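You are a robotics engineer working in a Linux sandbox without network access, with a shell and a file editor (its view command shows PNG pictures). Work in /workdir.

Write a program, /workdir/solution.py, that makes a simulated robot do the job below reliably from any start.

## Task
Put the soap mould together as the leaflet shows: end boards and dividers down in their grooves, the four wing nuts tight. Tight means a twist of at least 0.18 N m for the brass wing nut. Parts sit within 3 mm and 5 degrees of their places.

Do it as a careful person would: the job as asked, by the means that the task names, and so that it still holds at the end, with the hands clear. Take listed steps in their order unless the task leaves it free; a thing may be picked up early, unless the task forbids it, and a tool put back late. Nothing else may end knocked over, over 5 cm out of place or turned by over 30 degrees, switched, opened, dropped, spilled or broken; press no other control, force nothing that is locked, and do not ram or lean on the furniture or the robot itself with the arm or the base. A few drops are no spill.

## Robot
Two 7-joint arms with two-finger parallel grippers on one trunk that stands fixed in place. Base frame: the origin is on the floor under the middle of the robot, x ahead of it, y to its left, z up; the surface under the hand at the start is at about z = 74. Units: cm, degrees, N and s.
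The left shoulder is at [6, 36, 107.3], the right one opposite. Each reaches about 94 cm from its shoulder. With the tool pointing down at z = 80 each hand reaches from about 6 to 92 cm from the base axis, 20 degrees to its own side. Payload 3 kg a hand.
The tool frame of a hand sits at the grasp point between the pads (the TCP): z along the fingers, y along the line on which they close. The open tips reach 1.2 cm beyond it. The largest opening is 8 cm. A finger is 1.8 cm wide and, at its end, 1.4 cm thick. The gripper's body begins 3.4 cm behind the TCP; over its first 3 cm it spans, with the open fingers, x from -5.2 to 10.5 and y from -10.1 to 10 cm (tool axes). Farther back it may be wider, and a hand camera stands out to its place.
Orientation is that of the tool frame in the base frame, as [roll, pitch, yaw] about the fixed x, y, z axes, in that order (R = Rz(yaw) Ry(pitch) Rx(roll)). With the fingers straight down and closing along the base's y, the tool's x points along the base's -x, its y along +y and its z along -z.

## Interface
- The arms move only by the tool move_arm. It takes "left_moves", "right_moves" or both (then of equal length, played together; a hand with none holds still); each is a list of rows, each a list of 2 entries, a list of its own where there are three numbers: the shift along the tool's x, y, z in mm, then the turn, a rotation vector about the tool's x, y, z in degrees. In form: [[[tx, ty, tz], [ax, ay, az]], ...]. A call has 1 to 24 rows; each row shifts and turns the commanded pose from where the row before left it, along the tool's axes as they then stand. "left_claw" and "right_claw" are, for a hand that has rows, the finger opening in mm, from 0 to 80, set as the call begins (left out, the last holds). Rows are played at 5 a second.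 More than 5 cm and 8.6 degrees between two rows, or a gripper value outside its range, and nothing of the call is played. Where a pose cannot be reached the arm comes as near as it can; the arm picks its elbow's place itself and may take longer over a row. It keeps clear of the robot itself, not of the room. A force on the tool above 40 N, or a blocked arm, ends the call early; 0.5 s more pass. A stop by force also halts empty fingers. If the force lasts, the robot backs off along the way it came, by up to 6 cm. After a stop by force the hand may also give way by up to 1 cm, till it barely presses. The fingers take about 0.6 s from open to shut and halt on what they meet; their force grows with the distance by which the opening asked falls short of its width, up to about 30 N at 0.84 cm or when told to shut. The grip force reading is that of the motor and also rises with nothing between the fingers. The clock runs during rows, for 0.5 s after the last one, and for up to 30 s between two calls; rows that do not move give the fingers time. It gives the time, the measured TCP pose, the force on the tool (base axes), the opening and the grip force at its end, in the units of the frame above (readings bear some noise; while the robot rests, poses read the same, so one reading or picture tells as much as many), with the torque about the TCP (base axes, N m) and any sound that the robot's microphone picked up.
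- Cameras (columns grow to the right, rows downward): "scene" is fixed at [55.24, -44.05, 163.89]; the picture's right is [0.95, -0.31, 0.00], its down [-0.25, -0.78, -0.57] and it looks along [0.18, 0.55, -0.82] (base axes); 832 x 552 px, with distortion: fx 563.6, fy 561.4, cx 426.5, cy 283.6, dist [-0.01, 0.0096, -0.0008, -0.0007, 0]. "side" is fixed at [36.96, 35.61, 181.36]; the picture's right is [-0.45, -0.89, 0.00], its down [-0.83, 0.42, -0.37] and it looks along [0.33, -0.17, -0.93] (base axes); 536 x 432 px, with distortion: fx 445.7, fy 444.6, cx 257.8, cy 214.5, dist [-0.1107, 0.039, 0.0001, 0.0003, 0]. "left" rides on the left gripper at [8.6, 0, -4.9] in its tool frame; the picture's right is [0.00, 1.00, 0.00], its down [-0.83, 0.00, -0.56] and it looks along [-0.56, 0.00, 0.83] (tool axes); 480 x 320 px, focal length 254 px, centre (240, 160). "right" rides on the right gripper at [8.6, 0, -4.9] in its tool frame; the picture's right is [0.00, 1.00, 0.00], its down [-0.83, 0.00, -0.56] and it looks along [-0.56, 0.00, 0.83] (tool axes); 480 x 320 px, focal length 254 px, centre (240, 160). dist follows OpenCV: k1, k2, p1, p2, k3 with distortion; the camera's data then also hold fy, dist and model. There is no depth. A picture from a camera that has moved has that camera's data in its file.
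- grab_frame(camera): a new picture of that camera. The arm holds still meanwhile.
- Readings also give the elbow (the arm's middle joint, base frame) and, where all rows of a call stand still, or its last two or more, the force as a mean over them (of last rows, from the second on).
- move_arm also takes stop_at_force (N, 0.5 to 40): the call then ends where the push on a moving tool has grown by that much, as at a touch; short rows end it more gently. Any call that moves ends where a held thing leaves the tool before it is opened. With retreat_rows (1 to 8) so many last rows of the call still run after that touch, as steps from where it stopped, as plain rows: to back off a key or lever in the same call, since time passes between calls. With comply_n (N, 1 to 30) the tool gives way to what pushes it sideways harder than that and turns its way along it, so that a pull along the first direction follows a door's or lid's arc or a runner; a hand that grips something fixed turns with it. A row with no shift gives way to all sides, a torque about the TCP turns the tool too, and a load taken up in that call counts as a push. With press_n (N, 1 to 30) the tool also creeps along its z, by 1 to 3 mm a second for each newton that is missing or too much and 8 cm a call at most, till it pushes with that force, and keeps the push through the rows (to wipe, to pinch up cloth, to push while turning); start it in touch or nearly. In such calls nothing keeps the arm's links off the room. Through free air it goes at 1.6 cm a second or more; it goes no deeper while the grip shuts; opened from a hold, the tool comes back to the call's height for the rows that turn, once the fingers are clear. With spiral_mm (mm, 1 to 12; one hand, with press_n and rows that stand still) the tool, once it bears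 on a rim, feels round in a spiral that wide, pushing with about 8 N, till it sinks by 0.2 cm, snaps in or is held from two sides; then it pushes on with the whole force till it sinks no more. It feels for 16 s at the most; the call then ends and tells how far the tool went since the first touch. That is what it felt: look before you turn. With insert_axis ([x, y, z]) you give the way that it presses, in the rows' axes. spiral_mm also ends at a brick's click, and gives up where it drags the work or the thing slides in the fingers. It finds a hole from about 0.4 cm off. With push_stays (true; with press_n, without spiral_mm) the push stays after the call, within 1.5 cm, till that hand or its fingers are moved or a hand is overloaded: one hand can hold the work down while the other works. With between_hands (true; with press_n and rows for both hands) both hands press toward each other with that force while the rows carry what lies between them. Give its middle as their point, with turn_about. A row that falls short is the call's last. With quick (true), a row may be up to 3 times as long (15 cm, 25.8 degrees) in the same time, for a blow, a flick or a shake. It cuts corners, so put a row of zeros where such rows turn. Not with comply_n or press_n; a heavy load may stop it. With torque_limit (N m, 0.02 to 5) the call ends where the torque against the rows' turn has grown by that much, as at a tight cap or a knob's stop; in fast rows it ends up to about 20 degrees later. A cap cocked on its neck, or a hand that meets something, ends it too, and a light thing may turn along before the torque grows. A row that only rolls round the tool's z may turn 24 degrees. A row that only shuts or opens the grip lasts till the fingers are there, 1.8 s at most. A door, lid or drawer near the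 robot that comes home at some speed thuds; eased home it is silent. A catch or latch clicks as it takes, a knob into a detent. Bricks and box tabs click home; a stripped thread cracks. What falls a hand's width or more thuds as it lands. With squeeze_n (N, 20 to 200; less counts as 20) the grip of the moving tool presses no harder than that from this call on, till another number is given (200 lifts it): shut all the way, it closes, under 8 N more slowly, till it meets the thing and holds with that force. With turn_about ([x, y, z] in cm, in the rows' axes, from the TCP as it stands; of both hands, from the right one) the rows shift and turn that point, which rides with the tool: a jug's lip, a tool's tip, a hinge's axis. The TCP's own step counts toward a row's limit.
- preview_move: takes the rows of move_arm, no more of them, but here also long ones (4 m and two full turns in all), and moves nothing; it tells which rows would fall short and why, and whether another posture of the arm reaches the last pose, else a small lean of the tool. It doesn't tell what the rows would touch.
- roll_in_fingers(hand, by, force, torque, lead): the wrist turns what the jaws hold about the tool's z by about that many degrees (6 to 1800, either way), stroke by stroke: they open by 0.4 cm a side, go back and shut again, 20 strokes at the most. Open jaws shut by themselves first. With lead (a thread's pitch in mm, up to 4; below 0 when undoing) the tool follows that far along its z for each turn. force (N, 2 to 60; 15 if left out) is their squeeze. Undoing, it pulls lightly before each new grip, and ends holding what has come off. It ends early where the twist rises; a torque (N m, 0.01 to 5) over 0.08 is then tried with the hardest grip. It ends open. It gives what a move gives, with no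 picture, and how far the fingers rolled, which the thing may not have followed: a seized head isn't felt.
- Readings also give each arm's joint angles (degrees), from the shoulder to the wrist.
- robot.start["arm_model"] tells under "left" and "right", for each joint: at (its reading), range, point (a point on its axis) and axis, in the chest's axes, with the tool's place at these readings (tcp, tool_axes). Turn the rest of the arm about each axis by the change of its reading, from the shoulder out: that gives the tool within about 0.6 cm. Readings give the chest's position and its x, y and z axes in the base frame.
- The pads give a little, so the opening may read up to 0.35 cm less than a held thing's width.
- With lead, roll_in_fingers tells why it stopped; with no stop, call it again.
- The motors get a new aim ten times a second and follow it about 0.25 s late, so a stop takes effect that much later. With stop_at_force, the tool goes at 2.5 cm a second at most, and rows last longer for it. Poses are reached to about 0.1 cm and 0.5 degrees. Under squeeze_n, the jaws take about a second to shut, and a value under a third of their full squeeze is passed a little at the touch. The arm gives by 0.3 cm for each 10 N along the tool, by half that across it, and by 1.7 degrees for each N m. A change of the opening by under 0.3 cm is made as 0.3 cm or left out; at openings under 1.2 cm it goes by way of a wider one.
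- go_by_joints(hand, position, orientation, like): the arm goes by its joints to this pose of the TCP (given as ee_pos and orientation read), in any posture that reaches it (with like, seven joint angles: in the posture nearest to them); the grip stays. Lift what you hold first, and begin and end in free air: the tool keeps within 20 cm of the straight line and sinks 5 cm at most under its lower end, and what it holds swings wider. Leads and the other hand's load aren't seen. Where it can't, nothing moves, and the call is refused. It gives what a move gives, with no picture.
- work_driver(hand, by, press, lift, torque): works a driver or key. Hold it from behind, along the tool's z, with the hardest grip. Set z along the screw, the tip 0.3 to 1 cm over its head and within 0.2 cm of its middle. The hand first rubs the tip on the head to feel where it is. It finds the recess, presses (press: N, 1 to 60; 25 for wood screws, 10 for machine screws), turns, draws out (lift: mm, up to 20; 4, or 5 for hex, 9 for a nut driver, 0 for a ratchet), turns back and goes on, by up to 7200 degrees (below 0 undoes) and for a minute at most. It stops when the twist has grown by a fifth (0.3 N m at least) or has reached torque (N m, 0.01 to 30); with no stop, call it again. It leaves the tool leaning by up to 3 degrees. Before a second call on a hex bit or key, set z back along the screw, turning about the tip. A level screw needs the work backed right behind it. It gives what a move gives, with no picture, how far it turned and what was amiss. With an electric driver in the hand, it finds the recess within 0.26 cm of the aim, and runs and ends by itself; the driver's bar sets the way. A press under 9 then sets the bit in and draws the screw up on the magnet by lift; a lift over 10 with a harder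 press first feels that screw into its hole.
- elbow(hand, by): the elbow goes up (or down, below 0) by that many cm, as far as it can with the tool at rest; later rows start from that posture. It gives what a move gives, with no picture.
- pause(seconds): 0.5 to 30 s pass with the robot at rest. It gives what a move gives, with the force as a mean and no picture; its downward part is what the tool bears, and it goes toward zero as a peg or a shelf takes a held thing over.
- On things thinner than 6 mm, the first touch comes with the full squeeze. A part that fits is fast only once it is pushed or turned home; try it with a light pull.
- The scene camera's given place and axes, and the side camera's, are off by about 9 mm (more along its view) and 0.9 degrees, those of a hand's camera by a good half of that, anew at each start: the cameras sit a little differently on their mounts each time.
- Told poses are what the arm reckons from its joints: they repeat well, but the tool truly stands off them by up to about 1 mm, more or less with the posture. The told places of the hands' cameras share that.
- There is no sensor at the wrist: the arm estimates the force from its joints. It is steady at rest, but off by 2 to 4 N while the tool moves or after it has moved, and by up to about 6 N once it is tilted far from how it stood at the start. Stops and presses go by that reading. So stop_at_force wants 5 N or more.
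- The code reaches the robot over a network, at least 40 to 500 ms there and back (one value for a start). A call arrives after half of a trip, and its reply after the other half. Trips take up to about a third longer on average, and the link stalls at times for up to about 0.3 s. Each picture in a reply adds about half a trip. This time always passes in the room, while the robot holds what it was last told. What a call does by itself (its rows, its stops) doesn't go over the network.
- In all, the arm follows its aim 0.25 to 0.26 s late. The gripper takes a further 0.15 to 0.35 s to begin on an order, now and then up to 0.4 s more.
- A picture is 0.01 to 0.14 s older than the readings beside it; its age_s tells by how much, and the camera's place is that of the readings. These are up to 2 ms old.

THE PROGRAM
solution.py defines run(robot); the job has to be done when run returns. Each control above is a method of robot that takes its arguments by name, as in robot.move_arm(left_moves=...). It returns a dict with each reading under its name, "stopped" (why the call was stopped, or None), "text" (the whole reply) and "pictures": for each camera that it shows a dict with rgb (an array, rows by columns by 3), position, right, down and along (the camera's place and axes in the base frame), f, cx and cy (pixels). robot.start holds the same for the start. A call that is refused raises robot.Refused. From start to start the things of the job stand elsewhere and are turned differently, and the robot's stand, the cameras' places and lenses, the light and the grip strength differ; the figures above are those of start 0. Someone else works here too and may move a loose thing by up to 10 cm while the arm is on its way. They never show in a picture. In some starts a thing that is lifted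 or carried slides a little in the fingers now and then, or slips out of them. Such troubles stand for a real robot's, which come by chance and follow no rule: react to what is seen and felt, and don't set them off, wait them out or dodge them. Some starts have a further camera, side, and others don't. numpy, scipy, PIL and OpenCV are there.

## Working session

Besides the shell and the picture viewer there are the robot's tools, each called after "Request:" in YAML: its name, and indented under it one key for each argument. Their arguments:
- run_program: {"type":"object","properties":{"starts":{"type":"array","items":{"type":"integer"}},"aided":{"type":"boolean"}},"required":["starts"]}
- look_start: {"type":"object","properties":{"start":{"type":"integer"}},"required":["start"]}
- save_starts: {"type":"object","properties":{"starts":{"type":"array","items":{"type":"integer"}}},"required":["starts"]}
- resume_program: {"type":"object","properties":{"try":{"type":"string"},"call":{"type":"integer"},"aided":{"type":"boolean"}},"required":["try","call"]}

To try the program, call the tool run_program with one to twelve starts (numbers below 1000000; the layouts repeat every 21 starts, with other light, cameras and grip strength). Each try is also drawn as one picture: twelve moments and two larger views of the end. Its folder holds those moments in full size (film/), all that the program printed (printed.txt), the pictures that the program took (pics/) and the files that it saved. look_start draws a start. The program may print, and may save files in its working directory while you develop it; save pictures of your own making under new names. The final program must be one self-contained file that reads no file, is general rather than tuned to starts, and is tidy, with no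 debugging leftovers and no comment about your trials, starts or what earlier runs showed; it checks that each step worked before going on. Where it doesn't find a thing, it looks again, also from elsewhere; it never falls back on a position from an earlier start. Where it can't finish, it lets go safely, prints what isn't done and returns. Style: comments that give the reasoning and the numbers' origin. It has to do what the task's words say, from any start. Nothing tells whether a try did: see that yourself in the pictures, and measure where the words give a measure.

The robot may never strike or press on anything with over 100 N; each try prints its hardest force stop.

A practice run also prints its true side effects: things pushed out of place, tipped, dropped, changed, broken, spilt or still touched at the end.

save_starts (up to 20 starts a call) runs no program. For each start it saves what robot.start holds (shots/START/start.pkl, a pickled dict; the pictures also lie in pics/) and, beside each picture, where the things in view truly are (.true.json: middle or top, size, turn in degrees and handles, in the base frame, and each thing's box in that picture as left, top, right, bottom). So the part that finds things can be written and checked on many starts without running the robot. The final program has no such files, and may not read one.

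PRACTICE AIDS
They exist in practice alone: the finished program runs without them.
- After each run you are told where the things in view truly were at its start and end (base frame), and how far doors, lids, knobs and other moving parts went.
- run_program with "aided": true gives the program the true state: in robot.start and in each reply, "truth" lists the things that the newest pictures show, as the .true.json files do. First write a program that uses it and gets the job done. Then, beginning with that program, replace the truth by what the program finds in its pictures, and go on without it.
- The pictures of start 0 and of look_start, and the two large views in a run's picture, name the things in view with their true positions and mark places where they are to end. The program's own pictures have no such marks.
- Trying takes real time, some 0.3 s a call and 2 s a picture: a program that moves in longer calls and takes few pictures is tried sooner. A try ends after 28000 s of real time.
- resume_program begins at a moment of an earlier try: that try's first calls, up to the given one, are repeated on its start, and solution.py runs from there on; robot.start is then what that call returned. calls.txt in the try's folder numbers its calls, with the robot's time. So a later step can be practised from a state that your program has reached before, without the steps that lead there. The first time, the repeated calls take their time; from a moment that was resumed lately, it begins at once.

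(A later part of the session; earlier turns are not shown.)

```bash
cd /workdir; wc -l src/*.py; cat src/i_job.py
```

```text
   211 src/a_core.py
   155 src/b_arm.py
   189 src/c_view.py
   160 src/d_shapes.py
   212 src/e_find.py
   242 src/f_bench.py
   176 src/g_plan.py
   219 src/h_job.py
   459 src/i_job.py
  2023 total


# ---------------------------------------------------------------- the job
# x, y, z, yaw and tilt of the views. They differ in place, height and yaw, as the calibration needs.
SURVEY = {
    'left': [(60, 14, 108, 0, 8), (64, 36, 110, 0, 8), (60, 58, 108, 0, 8), (70, 50, 104, -90, 15),
             (68, 34, 102, -160, 20), (66, 26, 92, -160, 10), (66, 26, 92, -45, 0), (68, 24, 92, 70, 0),
             (68, 24, 103, 70, 10)],
    'right': [(62, -38, 108, 0, 8), (62, -14, 108, 0, 8), (68, -30, 104, 90, 15), (68, -14, 102, 170, 20),
              (66, -10, 92, 170, 10), (66, -10, 92, 60, 0), (68, -14, 92, -55, 0), (68, -16, 103, -55, 10)],
}
TILTS = (0, 5, -5, 10, -10, 15, 20, 25, 30, 35, 40)


def top_grips(shape):
    """Grips on the top of a standing part, the least leaning first."""
    # An end board is held high so that the fingers' links pass the divider next to it.
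    depth, yaw, width, play = {SIDE: (0.7, 0, SIDE_SIZE[1], 0.6), END: (0.2, 90, END_SIZE[0], 0.35),
                               DIVIDER: (0.6, 90, DIVIDER_SIZE[0], 0.6), NUT: (0.25, 90, NUT_SPAN, 0.5)}[shape]
    return [Grip(Pose([0, 0, shape.high[2] - depth], down(yaw + flip, tilt)), width, play)
            for tilt in TILTS for flip in (0, 180)]


# A lying nut is stood up by turning it about its wing tips. So near the table the hand can lean from
# 34 degrees toward its camera to 56 away from it. That leaves 24 of the nut's 114 degrees, and
# from up to 35 it tips onto its face by itself.
NUT_PICK_TILT, NUT_PLACE_TILT = -34.0, 56.0


def lying_grip(nut, yaw, tilt):
    """A grip on a nut that lies like this: across its wing tips at yaw 90 or 270, else on its middle."""
    if yaw % 180 == 90:
        return Grip(nut.inverse() @ skimming(nut(WING_TIP), nut.yaw + yaw, tilt), NUT_SPAN, 0.5)
    # The pads may land on the wings or pass between them, so the width is not known.
    return Grip(nut.inverse() @ skimming(nut([0, 0, 1.0]), nut.yaw + yaw, tilt), 2.0, 1.3 if yaw % 180 else 0.85, spread=1.9)


class Job(Hands):
    def __init__(self, robot):
        super().__init__(robot)
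        self.tight = set()

    def survey(self):
        views = []
        for arm in self.arms[::-1]:
            self.use(arm)
            own = []
            for x, y, z, yaw, tilt in SURVEY[arm.name]:
                arm.travel(Pose([x, y, z], down(yaw, tilt)), claw=8.0)
                own.append(arm.look())
            if not arm.camera.seated and arm.camera.calibrate(own) < 100:
                raise Failed(f'the {arm.name} camera could not be calibrated')
            views += own
        self.bench.find_all(views)
        self.tight &= set(self.bench.seated(NUT))

    def finish(self):
        """Looks and works in turn till a look finds nothing left to do."""
        idle, best = 0, None
        while idle < 5:
            try:
                self.survey()
                if not self.left_to_do():
                    break
                self.work()
            except Failed as reason:
                print(f'Looking again: {reason}.')
                self.let_go()
            done = len(self.bench.mould()) + len(self.tight)
            idle, best = (0, done) if best is None or done > best else (idle + 1, best)
        for arm in self.arms:
            arm.park()
        print('Not done: ' + ', '.join(self.left_to_do()) + '.' if self.left_to_do() else 'The mould is together.')

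    def left_to_do(self):
        counts = [(PARTS[shape] - len(self.bench.seated(shape)), f'{shape.name}(s) not in place') for shape in (SIDE, END, DIVIDER)]
        return [f'{count} {what}' for count, what in counts + [(4 - len(self.tight), 'wing nut(s) not tight')] if count]

    def work(self):
        """The leaflet's steps in their order."""
        self.mount_sides()
        self.insert_boards(END)
        self.insert_boards(DIVIDER)
        self.fit_nuts()

    def need(self, shape):
        loose = self.bench.loose(shape)
        if not loose:
            raise Failed(f'a {shape.name} was not found')
        return loose

    # ------------------------------------------------------------ the base
    def bring_base_near(self, shape):
        """Slides the base till the hands reach the places for these parts; True if anything was moved.

        The sides stand on the left, the boards on the right, and the nuts lie mostly on the left.
        """
        bench = self.bench
        sides = [(self.left, side_seat(k).p) for k in (0, 1)]
        boards = [(self.right, board_seat(k).p) for k in (0, 5)]
        studs = [(self.left, stud) for stud in STUDS]
        task = {SIDE: sides + boards, NUT: studs}.get(shape, boards)
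        for moves in range(9):
            route = BaseRoute(bench, self.arms)
            # The first side makes a firm handle to steer by, so its seat alone has to be reached.
            handle = bool(bench.seated(SIDE))
            if not handle:
                task = [max(sides, key=lambda pair: spare_reach(bench.state, [pair]))]
            if spare_reach(bench.state, task) > (0.0 if handle else 1.0):
                return moves > 0
            wishes = [(200, lambda states: spare_reach(states, task)), (60, lambda states: spare_reach(states, studs))]
            self.move_base(*(handle and route.steered(wishes) or self.plan_drag(route, task)))
        raise Failed('the base could not be brought within reach')

    def move_base(self, arm, grip, states):
        """Follows a route, unless a nut has to be put aside first; True if it did."""
        if self.clear_way(states):
            return False
        if not self.slide(arm, self.bench.mould(), grip, [standing(*state) for state in states]):
            self.find_mould(arm)
        return True

    def make_room(self, thing, grips):
        """Slides the mould out of the way of a hand that is to take a thing; returns its route."""
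        bench = self.bench
        relief = Relief(bench, bench.mould() + [thing])
        for strained, grip, arm in itertools.product((False, True), grips, self.arms):
            pose = thing.pose @ grip.pose
            if self.can_come_down(arm, relief, [pose], grip.opening, strained)[0]:
                points = np.r_[pose(hand_points(grip.opening)), arm.kinematics.forearm(arm.kinematics.solve([pose])[0])[0]]
                for _ in range(5):
                    route = BaseRoute(bench, self.arms)
                    plan = route.steered([(200, lambda states: route.spare_room(states, points))])
                    if not plan or route.spare_room(plan[2][-1], points) < 0:
                        break
                    if self.move_base(*plan):
                        return plan[2]
        raise Failed(f'no hand can take the {thing.shape.name}')

    def plan_drag(self, route, task):
        relief, sides = Relief(self.bench, [self.bench.base]), self.bench.seated(SIDE)
        for stud, states in route.dragged(task):
            grips = [Grip(Pose(stud - 0.6 * UP, down(yaw, tilt)), 2 * STUD_RADIUS, 0.7)
                     for tilt in (0, 15, 30) for yaw in range(0, 360, 30) if int(stud[1] > 0) not in sides]
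            for grip, arm in itertools.product(grips, self.arms):
                if self.can_come_down(arm, relief, [standing(*state) @ grip.pose for state in states[::4]], grip.opening).all():
                    return arm, grip, states
        raise Failed('no hand can move the base')

    def clear_way(self, states):
        """Puts aside a nut that the base would run into or end beside; False if no hand can take such a nut."""
        for nut in self.bench.loose(NUT):
            distances = base_distance(states, nut.middle)
            if (distances.min() < 3.0 or distances[-1] < 6.0) and self.move_nut(nut, states):
                return True
        return False

    def find_mould(self, arm):
        """Looks for the mould from higher up, with or without a load in the hand."""
        views, middle = [], self.bench.base.pose.p
        for swing in (-40, 0, 40):
            bearing = heading(middle - arm.kinematics.shoulder)
            # From 16 cm short of it the camera has the mould in the middle of its picture.
            place = np.clip(middle + turn([0, 0, bearing + swing]) @ [-4, 0, 0], [self.bench.front + 7, -40, 0], [70, 40, 0])
            arm.travel(Pose(place + 97 * UP, turn([0, 0, bearing + swing - arm.aim.tool_yaw]) @ arm.aim.R))
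            views.append(arm.look())
        self.bench.follow_mould(views, arm.name)

    def over_mould(self, arm, seat):
        """Carries the load to a pose in the base's frame, following the mould if someone has moved it."""
        for _ in range(3):
            goal = self.bench.base.pose @ seat @ arm.load.pose.inverse()
            if not arm.kinematics.reaches(goal):
                raise Failed('the mould is out of reach')
            arm.travel(goal)
            if self.sees(arm, self.bench.mould()):
                return
            self.find_mould(arm)
        raise Failed('the mould keeps moving')

    # ------------------------------------------------------------ sides and boards
    def mount_sides(self):
        bench = self.bench
        while free := sorted({0, 1} - set(bench.seated(SIDE))):
            self.bring_base_near(SIDE)
            loose = self.need(SIDE)
            plans = {(side, k): self.choose(side, top_grips(SIDE), [bench.base.pose @ side_seat(k)], self.arms)
                     for side in loose for k in free}

            def lean(pair):
                return np.linalg.norm(plans[pair][1].pose.tool_lean) if plans[pair] else 99
            # Which side goes where decides how far the hand has to lean.
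            pairs = min((list(zip(loose, seats)) for seats in itertools.permutations(free)),
                        key=lambda pairs: sum(map(lean, pairs)))
            side, k = min(pairs, key=lambda pair: (lean(pair), self.left.kinematics.radius(bench.base.pose(side_seat(pair[1]).p))))
            if not plans[side, k]:
                self.fetch_side(side)
                continue
            arm, grip, _ = plans[side, k]
            self.take(arm, side, grip)
            self.insert(arm, k, side_seat(k), STUD_TOP - FLOOR, lambda view: bench.base.pose @ side_seat(k))

    def fetch_side(self, side):
        """Slides a side nearer by one end, where no hand can lift it by its middle."""
        bench, arm = self.bench, self.left
        relief, rim = Relief(bench, [side]), side.pose(SIDE.points)
        shifts = np.insert(np.r_[circle(0, 0, 10.0), circle(0, 0, 5.0)], 2, 0, axis=1)
        grips = [Grip(grip.pose.shifted([x, 0, 0]), grip.width) for grip in top_grips(SIDE) for x in (0, 6, -6, 11, -11)]
        for shift in sorted(shifts, key=lambda shift: arm.kinematics.radius(side.pose.p + shift))[:9]:
            way = np.linspace(0, 1, 11)[:, None] * shift
            swept = rim + way[2:, None]
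            if relief.at(relief.room, swept).min() > 0.3 and bench.inside(swept[-1]).min() > 0:
                for grip in grips:
                    if self.can_come_down(arm, relief, [side.pose.shifted(by) @ grip.pose for by in way[::5]], grip.opening).all():
                        if not self.slide(arm, [side], grip, [side.pose.shifted(by) for by in way]):
                            raise Failed('the side did not follow the hand')
                        return
        raise Failed('no hand can bring the side to its place')

    def insert_boards(self, shape):
        bench = self.bench
        while free := [k for k in range(6) if BOARDS[k] is shape and k not in bench.seated(shape)]:
            self.bring_base_near(shape)
            seats = [(k, board_seat(k) @ way) for k in free for way in (Pose(), HALF_TURN)]
            goals = [bench.base.pose @ seat for _, seat in seats]
            plans = [(self.choose(board, top_grips(shape), goals, self.arms[::-1]), board) for board in self.need(shape)]
            if not any(plan for plan, _ in plans):
                self.fetch(plans[0][1])
                continue
            # The board that needs most lean has the first choice of grooves.
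            (arm, grip, goal), board = max((p for p in plans if p[0]), key=lambda p: np.linalg.norm(p[0][1].pose.tool_lean))
            k, seat = seats[goals.index(goal)]
            self.take(arm, board, grip)
            self.insert(arm, k, seat, SIDE_SIZE[2], lambda view: self.between_grooves(arm, view, k) @ Pose(R=seat.R))

    def fetch(self, thing):
        raise Failed(f'no hand can bring the {thing.shape.name} to its place')

    def between_grooves(self, arm, view, k):
        """Where a board belongs, from its two grooves as they stand: the sides have play on the studs."""
        ends = []
        for seat, side in sorted(self.bench.seated(SIDE).items()):
            fit([side], [view], self.bench.scene(arm.name), (0.05, 0.05, 0.0, 0.0, 0.0, 0.15), (0.2, 0.15))
            ends.append(side.pose([GROOVE_X[k] * (1, -1)[seat], 0, 0]))
        return Pose(np.mean(ends, 0), turn([0, 0, heading(ends[1] - ends[0]) - 90]))

    def insert(self, arm, k, seat, depth, place):
        """Slides the load down its studs or grooves, which are `depth` long."""
        bench, thing = self.bench, arm.load
        self.over_mould(arm, seat.raised(depth + 2.2))

        def over_seat(view):
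            self.relook(arm, bench.mould(), view=view)
            return place(view).raised(depth + 0.3)
        # The holes and grooves take it from 1.5 mm off; if it catches, it is felt in with a wobble.
        for wobble in (0.0, 0.2, 0.3, 0.2, 0.35):
            self.line_up(arm, over_seat)
            top = arm.aim
            if self.enter(arm, wobble):
                bottom = arm.aim.at_height(top.p[2] - depth - 0.45)
                arm.move(bottom, step=0.4, settle=1, stop_at_force=10)
                if arm.pose.gap(bottom)[0] < 0.8:
                    break
            arm.move(top.raised(0.4), step=0.4)
        else:
            raise Failed(f'the {thing.shape.name} did not go in')
        self.release(arm)
        # Let go of, it slides the rest of the way by its weight.
        thing.pose = place(arm.look())
        self.relook(arm, [thing], SEATED)
        # One picture tells the height to 3 mm only; the last survey measures it from all sides.
        if not bench.sits(thing, k, 0.6):
            raise Failed(f'the {thing.shape.name} is not right down')
        thing.seat = k

    def enter(self, arm, wobble):
        """Lowers the load from 3 mm over its studs or grooves to 6 mm below that; True if both its ends followed."""
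        shape, top = arm.load.shape, arm.aim
        ends = np.array([shape.low, shape.high]) * [1, 1, 0]
        before = (arm.pose @ arm.load.pose)(ends)
        # If it catches, the arm gives: 3 mm too far make 6 N. The ends circle and swing at different paces.
        poses = line(top, top.raised(-0.4), 0.15)
        for t in np.linspace(0, 1, 24) if wobble else ():
            size = wobble * min(1, 5 * t, 10 * (1 - t))
            swing = np.degrees(size / shape.high.max()) * np.sin(2 * np.pi * 2.2 * t)
            shift = turn([0, 0, 360 * 3.2 * t]) @ [size, 0, -0.4 - 0.25 * t]
            poses.append(Pose(top.p + shift, turn([0, 0, swing]) @ top.R))
        arm.play(poses + line(poses[-1], top.raised(-0.9), 0.15) + [top.raised(-0.9)])
        view = arm.look()
        self.check_load(arm, view)
        sunk = (before - (view.tool @ arm.load.pose)(ends))[:, 2]
        print('    sunk', sunk)
        return sunk.min() > 0.58

    # ------------------------------------------------------------ nuts
    def spots(self, thing, arm, route=None):
        """Bare places on the table that this arm reaches with ease, off the base's route; the best first."""
        bench = self.bench
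        xy = bench.fine.xy[::10, ::10].reshape(-1, 2)
        relief, radius = Relief(bench, [thing]), arm.kinematics.radius(xy)
        route = np.array([bench.state]) if route is None else route
        distance = base_distance(route[:, None], xy).min(0)
        able = (relief.at(relief.room, xy) > 5) & (bench.inside(xy) > 7) & (radius > 52) & (radius < 75) & (distance > 6)
        # The hand's body reaches 11 cm to either side, so nearer to the mould it may have no room.
        return xy[able][np.argsort(np.maximum(distance, 120 - 9 * distance)[able])]

    def move_nut(self, nut, route=None):
        """Takes a nut one step nearer to standing where a hand can take it from above; False if no hand can."""
        for hand in self.arms:
            places = [Pose.flat(*xy, 0, yaw) for xy in self.spots(nut, hand, route)[:150] for yaw in range(0, 360, 30)]
            if nut.pose.lean < 20:
                arm = self.carry(nut, top_grips(NUT), [place.raised(TABLE) for place in places])
            else:
                arm = places and (self.stand_nut(nut, places) or self.lay_nut(nut, places, hand))
            if arm:
                self.bench.things.remove(nut)
                self.bench.find_nuts([arm.look()], [nut.pose])
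                return True
        return False

    def stand_nut(self, nut, places):
        """Only pads that face the wing tips can stand it up."""
        turning = lying_grip(nut.pose, 90, NUT_PICK_TILT)
        tilt = min(NUT_PLACE_TILT, NUT_PICK_TILT + nut.pose.lean - 10)
        stood = resting(NUT, np.zeros(2), down(0, tilt) @ turning.pose.R.T)
        stood = stood.raised(max(0.1, TABLE + 0.05 - (stood @ turning.pose)(BODY)[:, 2].min()))
        return self.carry(nut, [turning], [place @ stood for place in places])

    def lay_nut(self, nut, places, hand):
        """Lays a nut where that hand can stand it up, even if it lands a little turned."""
        relief, turning = Relief(self.bench, [nut]), lying_grip(nut.pose, 90, NUT_PICK_TILT)
        goals = [place @ nut.pose.shifted(nut.middle * [-1, -1, 0]) for place in places]
        for swing in (-15, 15):
            grip = (nut.pose.inverse() @ Pose(nut.middle, turn([0, 0, swing])) @ nut.pose.shifted(-nut.middle)) @ turning.pose
            able = self.can_come_down(hand, relief, [goal @ grip for goal in goals], turning.opening + 0.8)
            goals = list(itertools.compress(goals, able))
        grips = self.any_grips(nut)
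        return self.carry(nut, grips, goals) or self.carry(nut, grips, goals, strained=True)

    def any_grips(self, nut):
        """All ways to take a nut, the surest first."""
        if nut.pose.lean < 20:
            return top_grips(NUT)
        ways = [(yaw + flip, tilt) for yaw in (90, 0, 20, -20, 45, -45, 70, -70)
                for tilt in (0, 10, -10, 20, -20, 30) for flip in (0, 180)]
        # The hand gets farthest when it leans by 45 degrees straight away from its shoulder.
        ways += [(heading(nut.middle - arm.kinematics.shoulder) + 180 + yaw - nut.pose.yaw, tilt)
                 for tilt in (35, 40, 45, 50) for yaw in (0, 10, -10) for arm in self.arms]
        return [lying_grip(nut.pose, yaw, tilt) for yaw, tilt in ways]

    def fit_nuts(self):
        bench = self.bench
        for _ in range(40):
            if len(self.tight) == 4:
                return
            begun = set(bench.seated(NUT)) - self.tight
            # The nut that was moved last is seen through first.
            nuts = [] if begun else sorted(self.need(NUT)[::-1], key=lambda nut: nut.pose.lean > 20)
            ready = [(arm, nut, grip) for arm in self.arms for nut in nuts if nut.pose.lean < 20 for grip in top_grips(NUT)[:2]
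                     if self.can_come_down(arm, Relief(bench, [nut]), [nut.pose @ grip.pose], grip.opening)[0]]
            if (begun or ready) and self.bring_base_near(NUT):
                continue
            if begun:
                self.screw_down(self.left, min(begun))
                continue
            # The left hand reaches all studs, so those nearest the right one are kept for last.
            free = sorted({0, 1, 2, 3} - self.tight, key=lambda k: spare_reach(bench.state, [(self.right, STUDS[k])]))
            ready = [(plan, k) for plan in ready for k in free if spare_reach(bench.state, [(plan[0], STUDS[k])]) > 0]
            if ready:
                plan, k = ready[0]
                self.take(*plan)
                self.start_thread(plan[0], k)
            elif not any(self.move_nut(nut) for nut in nuts):
                self.move_nut(nuts[0], self.make_room(nuts[0], self.any_grips(nuts[0])))
        raise Failed('the wing nuts are not all on')

    def start_thread(self, arm, k):
        """Sets the held nut on its stud and turns it, pressing lightly, till the thread has it."""
        bench, nut = self.bench, arm.load

        def over_stud(height):
            stud = bench.base.pose(STUDS[k])
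            return Pose.flat(*stud + height * UP, arm.first_yaw(stud) + (Pose(R=down(0)) @ nut.pose).yaw)

        def seen_over_stud(view):
            self.relook(arm, bench.mould(), view=view)
            return over_stud(0.3)
        for _ in range(3):
            self.over_mould(arm, bench.base.pose.inverse() @ over_stud(2.5))
            self.line_up(arm, seen_over_stud)
            # The arm gives, so 3.5 mm too far press with about 7 N.
            arm.move(arm.aim.raised(-0.65), step=0.15, settle=1)
            before = arm.look().tool.p[2]
            arm.screw(bench.base.pose(STUDS[k]), 300, sink=300 / 360 * PITCH)
            tool = arm.look().tool
            print('    sank', before - tool.p[2])
            # Five sixths of a turn draw it down by 1 mm.
            if before - tool.p[2] > 0.06:
                arm.move(arm.aim.at_height(tool.p[2]))
                self.release(arm)
                self.relook(arm, [nut], SEATED)
                if not bench.sits(nut, k):
                    raise Failed('the wing nut did not stay on its stud')
                nut.seat = k
                return
        raise Failed('the wing nut did not take the thread')

    def screw_down(self, arm, k):
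        """Turns a nut half a turn at a time till it is tight.

        The pads close on its body, so that their edges bear on the wings: held by its
        wing tips it slides out at about 0.35 N m.
        """
        bench = self.bench
        nut = bench.seated(NUT)[k]

        def grip():
            first = arm.first_yaw(nut.pose.p)
            return Pose([*nut.pose.p[:2], RIM + 1.5], down(first - (first - nut.pose.yaw) % 180))
        self.use(arm).travel(grip().raised(6), claw=NUT_SPAN + 1.2)
        self.relook(arm, bench.mould())
        self.relook(arm, [nut], SEATED)
        arm.travel(grip().raised(3))
        self.lower(arm, grip())
        arm.hold, twist = Grip(Pose(), NUT_SPAN), 0.0
        # The stud stands 7 mm over the rim, which makes 11 half turns.
        for _ in range(15):
            if not 0.2 < arm.grip(0, rows=5) < 1.9:
                raise Failed('the fingers missed the wing nut')
            slack = arm.torque[2]
            # While the hand turns, the reading wavers by 0.3 N m.
            free = arm.screw(arm.aim.p, min(180, arm.turn_left()), torque_limit=0.42)
            # A stop lets go of the twist. It is built up again, 0.1 N m a step, to a
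            # safe margin over the 0.18 asked for; at 0.9 the mould would turn on the table.
            for _ in range(0 if free else 8):
                if arm.torque[2] - slack > 0.45 or arm.turn_left() < 0:
                    break
                arm.screw(arm.aim.p, 6)
            # What the reading loses as the fingers open is the twist that the nut bore.
            twist = arm.torque[2]
            arm.grip(NUT_SPAN + 1.2)
            twist -= arm.torque[2]
            print('    twist', twist, free)
            if not free and twist > 0.3:
                break
            # Under load the wings lag 15 degrees behind the pads.
            arm.roll(-15 * (not free) - 180 * (arm.turn_left() < 110))
        arm.hold = None
        arm.move(arm.aim.raised(7), step=2.0)
        nut.pose = Pose.flat(*nut.pose.p[:2], RIM, arm.aim.tool_yaw + 15)
        self.relook(arm, [nut], (0.2, 0.2, 0.3, 0.5, 0.5, 15.0))
        if twist <= 0.3 or nut.pose.p[2] > RIM + 0.3:
            raise Failed('the wing nut did not come tight')
        self.tight.add(k)


def run(robot):
    job = Job(robot)
    job.finish()
```

```bash
cd /workdir; cat src/h_job.py
```

```text
# ---------------------------------------------------------------- handling
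def between_pads(pose):
    """The pose in the tool frame once the pads have centred a thing and turned it square to them."""
    axis = pose.R[:, np.abs(pose.R[1]).argmax()]
    pose = Pose(R=turn(np.degrees(np.cross(axis * np.sign(axis[1]), [0, 1, 0])))) @ pose
    return pose.shifted([0, -pose.p[1], 0])


def resting(shape, xy, R, level=TABLE):
    """The pose, turned by R, at which a shape's middle is over xy and its lowest point at that level."""
    lowest = (np.concatenate(shape.corners) @ R[2]).min()
    return Pose(np.append(xy - (R @ (shape.low + shape.high))[:2] / 2, level - lowest), R)


def skimming(point, yaw, tilt):
    """The tool's pose that has a low point between the pads, the fingertips 0.8 mm over the table."""
    R = down(yaw, tilt)
    height = TABLE + 0.08 - 1.25 * R[2, 2] + 0.9 * abs(R[2, 0])
    # The more the hand leans, the nearer the point has to be to the pads' lower corner.
    x = -0.6 * np.clip(tilt / 30, -1, 1)
    return Pose(point - R @ [x, 0, (point[2] - height - x * R[2, 0]) / R[2, 2]], R)


class Grip:
    """The tool's pose in a thing's frame, and the thing's width between the pads."""

    def __init__(self, pose, width, play=0.6, spread=0.0):
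        self.pose, self.width, self.spread = pose, width, spread
        # Under 1.2 cm the fingers go by way of a wider opening.
        self.opening = min(max(width + 2 * play, 1.4), 8.0)

    def holds(self, opening):
        """The pads give, so the opening reads up to 0.35 cm less than the width."""
        return max(self.width - 0.37 - self.spread, 0.1) < opening < self.width + 0.15 + self.spread


class Hands:
    """Takes, carries and sets down things."""

    def __init__(self, robot):
        self.arms = self.left, self.right = Arm(robot, 'left'), Arm(robot, 'right')
        self.bench = Bench()
        self.tried = []

    def use(self, arm):
        """The arms work one at a time; the other waits beside the robot."""
        for other in self.arms:
            if other is not arm or arm.astray:
                other.park()
        return arm

    @staticmethod
    def can_come_down(arm, relief, poses, opening, strained=False):
        """For each pose, whether the arm reaches it and the hand has room on its way down to it."""
        able = relief.admits(poses, opening) if poses else np.zeros(0, bool)
        for rise in (0.0, 9.0):
            if able.any():
                q, stretch = arm.kinematics.solve([pose.raised(rise) for pose in itertools.compress(poses, able)])
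                able[able] = arm.kinematics.within(q, stretch, strained) & relief.admits_arm(arm.kinematics.forearm(q))
        return able

    def choose(self, thing, grips, goals, arms, strained=False):
        """The first grip, with an arm and a goal, that serves both to take the thing and to put it there."""
        def tries(grip):
            return sum((np.array((thing.pose @ grip.pose).gap(pose)) < [1.0, 12.0]).all() for pose in self.tried)
        relief = Relief(self.bench, [thing])
        # If a thing lies where it was gripped before, that grip did not work.
        for grip, arm in itertools.product(sorted(grips, key=tries), arms):
            if self.can_come_down(arm, relief, [thing.pose @ grip.pose], grip.opening, strained)[0]:
                for first in range(0, len(goals), 200):
                    some = goals[first:first + 200]
                    able = self.can_come_down(arm, relief, [goal @ grip.pose for goal in some], grip.opening)
                    if able.any():
                        return arm, grip, some[able.argmax()]
        return None

    def sees(self, arm, things, freedom=STANDING, view=None):
        """Fits things to a new picture; someone may have moved them since they were last seen."""
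        poses = [thing.pose for thing in things]
        if fit(things, [view or arm.look()], self.bench.scene(arm.name), freedom, SEARCHING[1:]) > FOUND:
            return True
        for thing, pose in zip(things, poses):
            thing.pose = pose
        return False

    def relook(self, arm, things, freedom=STANDING, view=None):
        if not self.sees(arm, things, freedom, view):
            raise Failed(f'the {things[0].shape.name} is not where it was')

    def lower(self, arm, goal, within=0.3):
        """Straight to a pose that should be free, feeling for what may be in the way."""
        arm.move(goal, step=0.5, settle=1, stop_at_force=10)
        if arm.pose.gap(goal)[0] > within:
            raise Failed(f'the {arm.name} hand met something at {np.round(arm.pose.p, 1)}')

    def close_on(self, arm, things, grip):
        """Grips the first of some things that stand together."""
        thing = things[0]
        # From 6 cm up the camera sees the thing ahead of the fingers.
        self.use(arm).travel((thing.pose @ grip.pose).raised(6), claw=grip.opening)
        view = arm.look()
        if thing.racked:
            self.relook(arm, self.bench.rack(), view=view)
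        self.relook(arm, things, view=view)
        goal = thing.pose @ grip.pose
        self.tried.append(goal)
        arm.move(goal.raised(4))
        self.lower(arm, goal)
        arm.hold = grip
        if not grip.holds(arm.grip(0, rows=6)):
            raise Failed(f'the fingers missed the {thing.shape.name}')

    def take(self, arm, thing, grip):
        self.close_on(arm, [thing], grip)
        view = arm.look()
        held = view.tool.inverse() @ thing.pose
        arm.load, arm.origin = thing, thing.pose
        thing.pose = arm.gripped = held if grip.spread else between_pads(held)
        thing.holder, thing.racked = arm.name, False
        arm.sighted = self.sight(arm, view, arm.gripped)[0]

    def sight(self, arm, view, guess):
        """The load's pose in the tool frame as one picture gives it, and the share of edges met."""
        thing = Thing(arm.load.shape, guess)
        thing.holder = arm.name
        scene = [other for other in self.bench.scene(arm.name) if other is not arm.load]
        share = fit([thing], [view], scene, (0.4, 0.03, 0.4, 0.3, 3.0, 0.3), (0.6, 0.3, 0.15, 0.15))
        return thing.pose, share

    def release(self, arm):
        """Lets go and rises till the camera sees the thing."""
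        thing = arm.load
        thing.pose = arm.look().tool @ thing.pose
        thing.holder = arm.load = None
        arm.grip(arm.hold.opening)
        arm.hold = None
        arm.move(arm.aim.raised(7), step=2.0)

    def check_load(self, arm, view):
        """Measures how the load lies in the fingers: it can slide between the pads and pivot on them."""
        thing = arm.load
        if not arm.hold.holds(arm.opening):
            raise Failed(f'the {thing.shape.name} slipped out of the fingers')
        sighted, share = self.sight(arm, view, arm.sighted)
        change = sighted @ arm.sighted.inverse()
        corners = arm.gripped(np.concatenate(thing.shape.corners))
        print('    slid', thing.shape.name, round(share, 2), np.abs(change(corners) - corners).max(0), change.p, turn_vector(change.R))
        if thing.shape is SIDE and np.abs(change(corners) - corners).max() > 0.15:
            arm.gripped, arm.sighted = change @ arm.gripped, sighted
        thing.pose = arm.gripped
        fit([thing], [view], self.bench.scene(arm.name), (0.01, 0.03, 0.01, 0.3, 0.05, 0.3))

    def put_down(self, arm, goal):
        """Sets the load on the table."""
        tool = goal @ arm.hold.pose
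        arm.travel(tool.raised(2))
        self.check_load(arm, arm.look())
        # It may hang a little lower in the fingers than it was taken.
        self.lower(arm, tool, within=1.0)
        self.release(arm)

    def carry(self, thing, grips, goals, strained=False):
        """Moves a thing to the first of these places on the table that it can get to; returns the arm, if any."""
        plan = self.choose(thing, grips, goals, self.arms, strained)
        if plan:
            self.take(plan[0], thing, plan[1])
            self.put_down(plan[0], plan[2])
        return plan and plan[0]

    def slide(self, arm, things, grip, poses):
        """Leads the first of some things along the table through these poses; True if they are then seen."""
        self.close_on(arm, things, grip)
        # The route holds only if no one has moved them meanwhile.
        if (np.array(things[0].pose.gap(poses[0])) < [1.0, 4.0]).all():
            for first in range(1, len(poses), 8):
                arrived = arm.play([pose @ grip.pose for pose in poses[first:first + 8]])
                led = arm.pose @ grip.pose.inverse()
                place_together(things, standing(*led.p[:2], led.yaw))
                if not (arrived and self.sees(arm, things)) or (np.array(things[0].pose.gap(led)) > [1.5, 6.0]).any():
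                    break
        arm.grip(grip.opening)
        arm.hold = None
        arm.move(arm.aim.raised(8), step=2.5)
        return self.sees(arm, things)

    def let_go(self):
        """After a mishap: what is still held goes back where it came from, and the hands rise clear."""
        for arm in self.arms:
            arm.aim = arm.look().tool
            if arm.load and arm.hold.holds(arm.opening):
                goal = arm.origin @ arm.load.pose.inverse()
                try:
                    arm.travel(goal.raised(2.5))
                    arm.move(goal, step=0.3, settle=1, stop_at_force=8)
                except Failed as reason:
                    print(f'Letting go here: {reason}.')
            if arm.load:
                arm.load.holder, arm.load.pose, arm.load = None, arm.origin, None
            if arm.hold:
                arm.grip(arm.hold.opening)
                arm.hold = None
            if arm.aim.p[2] < SKYLINE + 8:
                arm.move(arm.aim.at_height(SKYLINE + 9), step=1.5)

    def line_up(self, arm, place):
        """Brings the load to the pose that `place` gives for each new picture."""
        for _ in range(4):
            view = arm.look()
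            self.check_load(arm, view)
            want = place(view) @ arm.load.pose.inverse()
            corners = np.concatenate(arm.load.solids())
            error = np.abs(want(corners) - view.tool(corners)).max(0)
            print('    line_up', error)
            # The arm's own friction leaves about 0.5 mm.
            if (error < [0.07, 0.07, 0.12]).all():
                break
            arm.move(want @ view.tool.inverse() @ arm.aim, settle=1)
```

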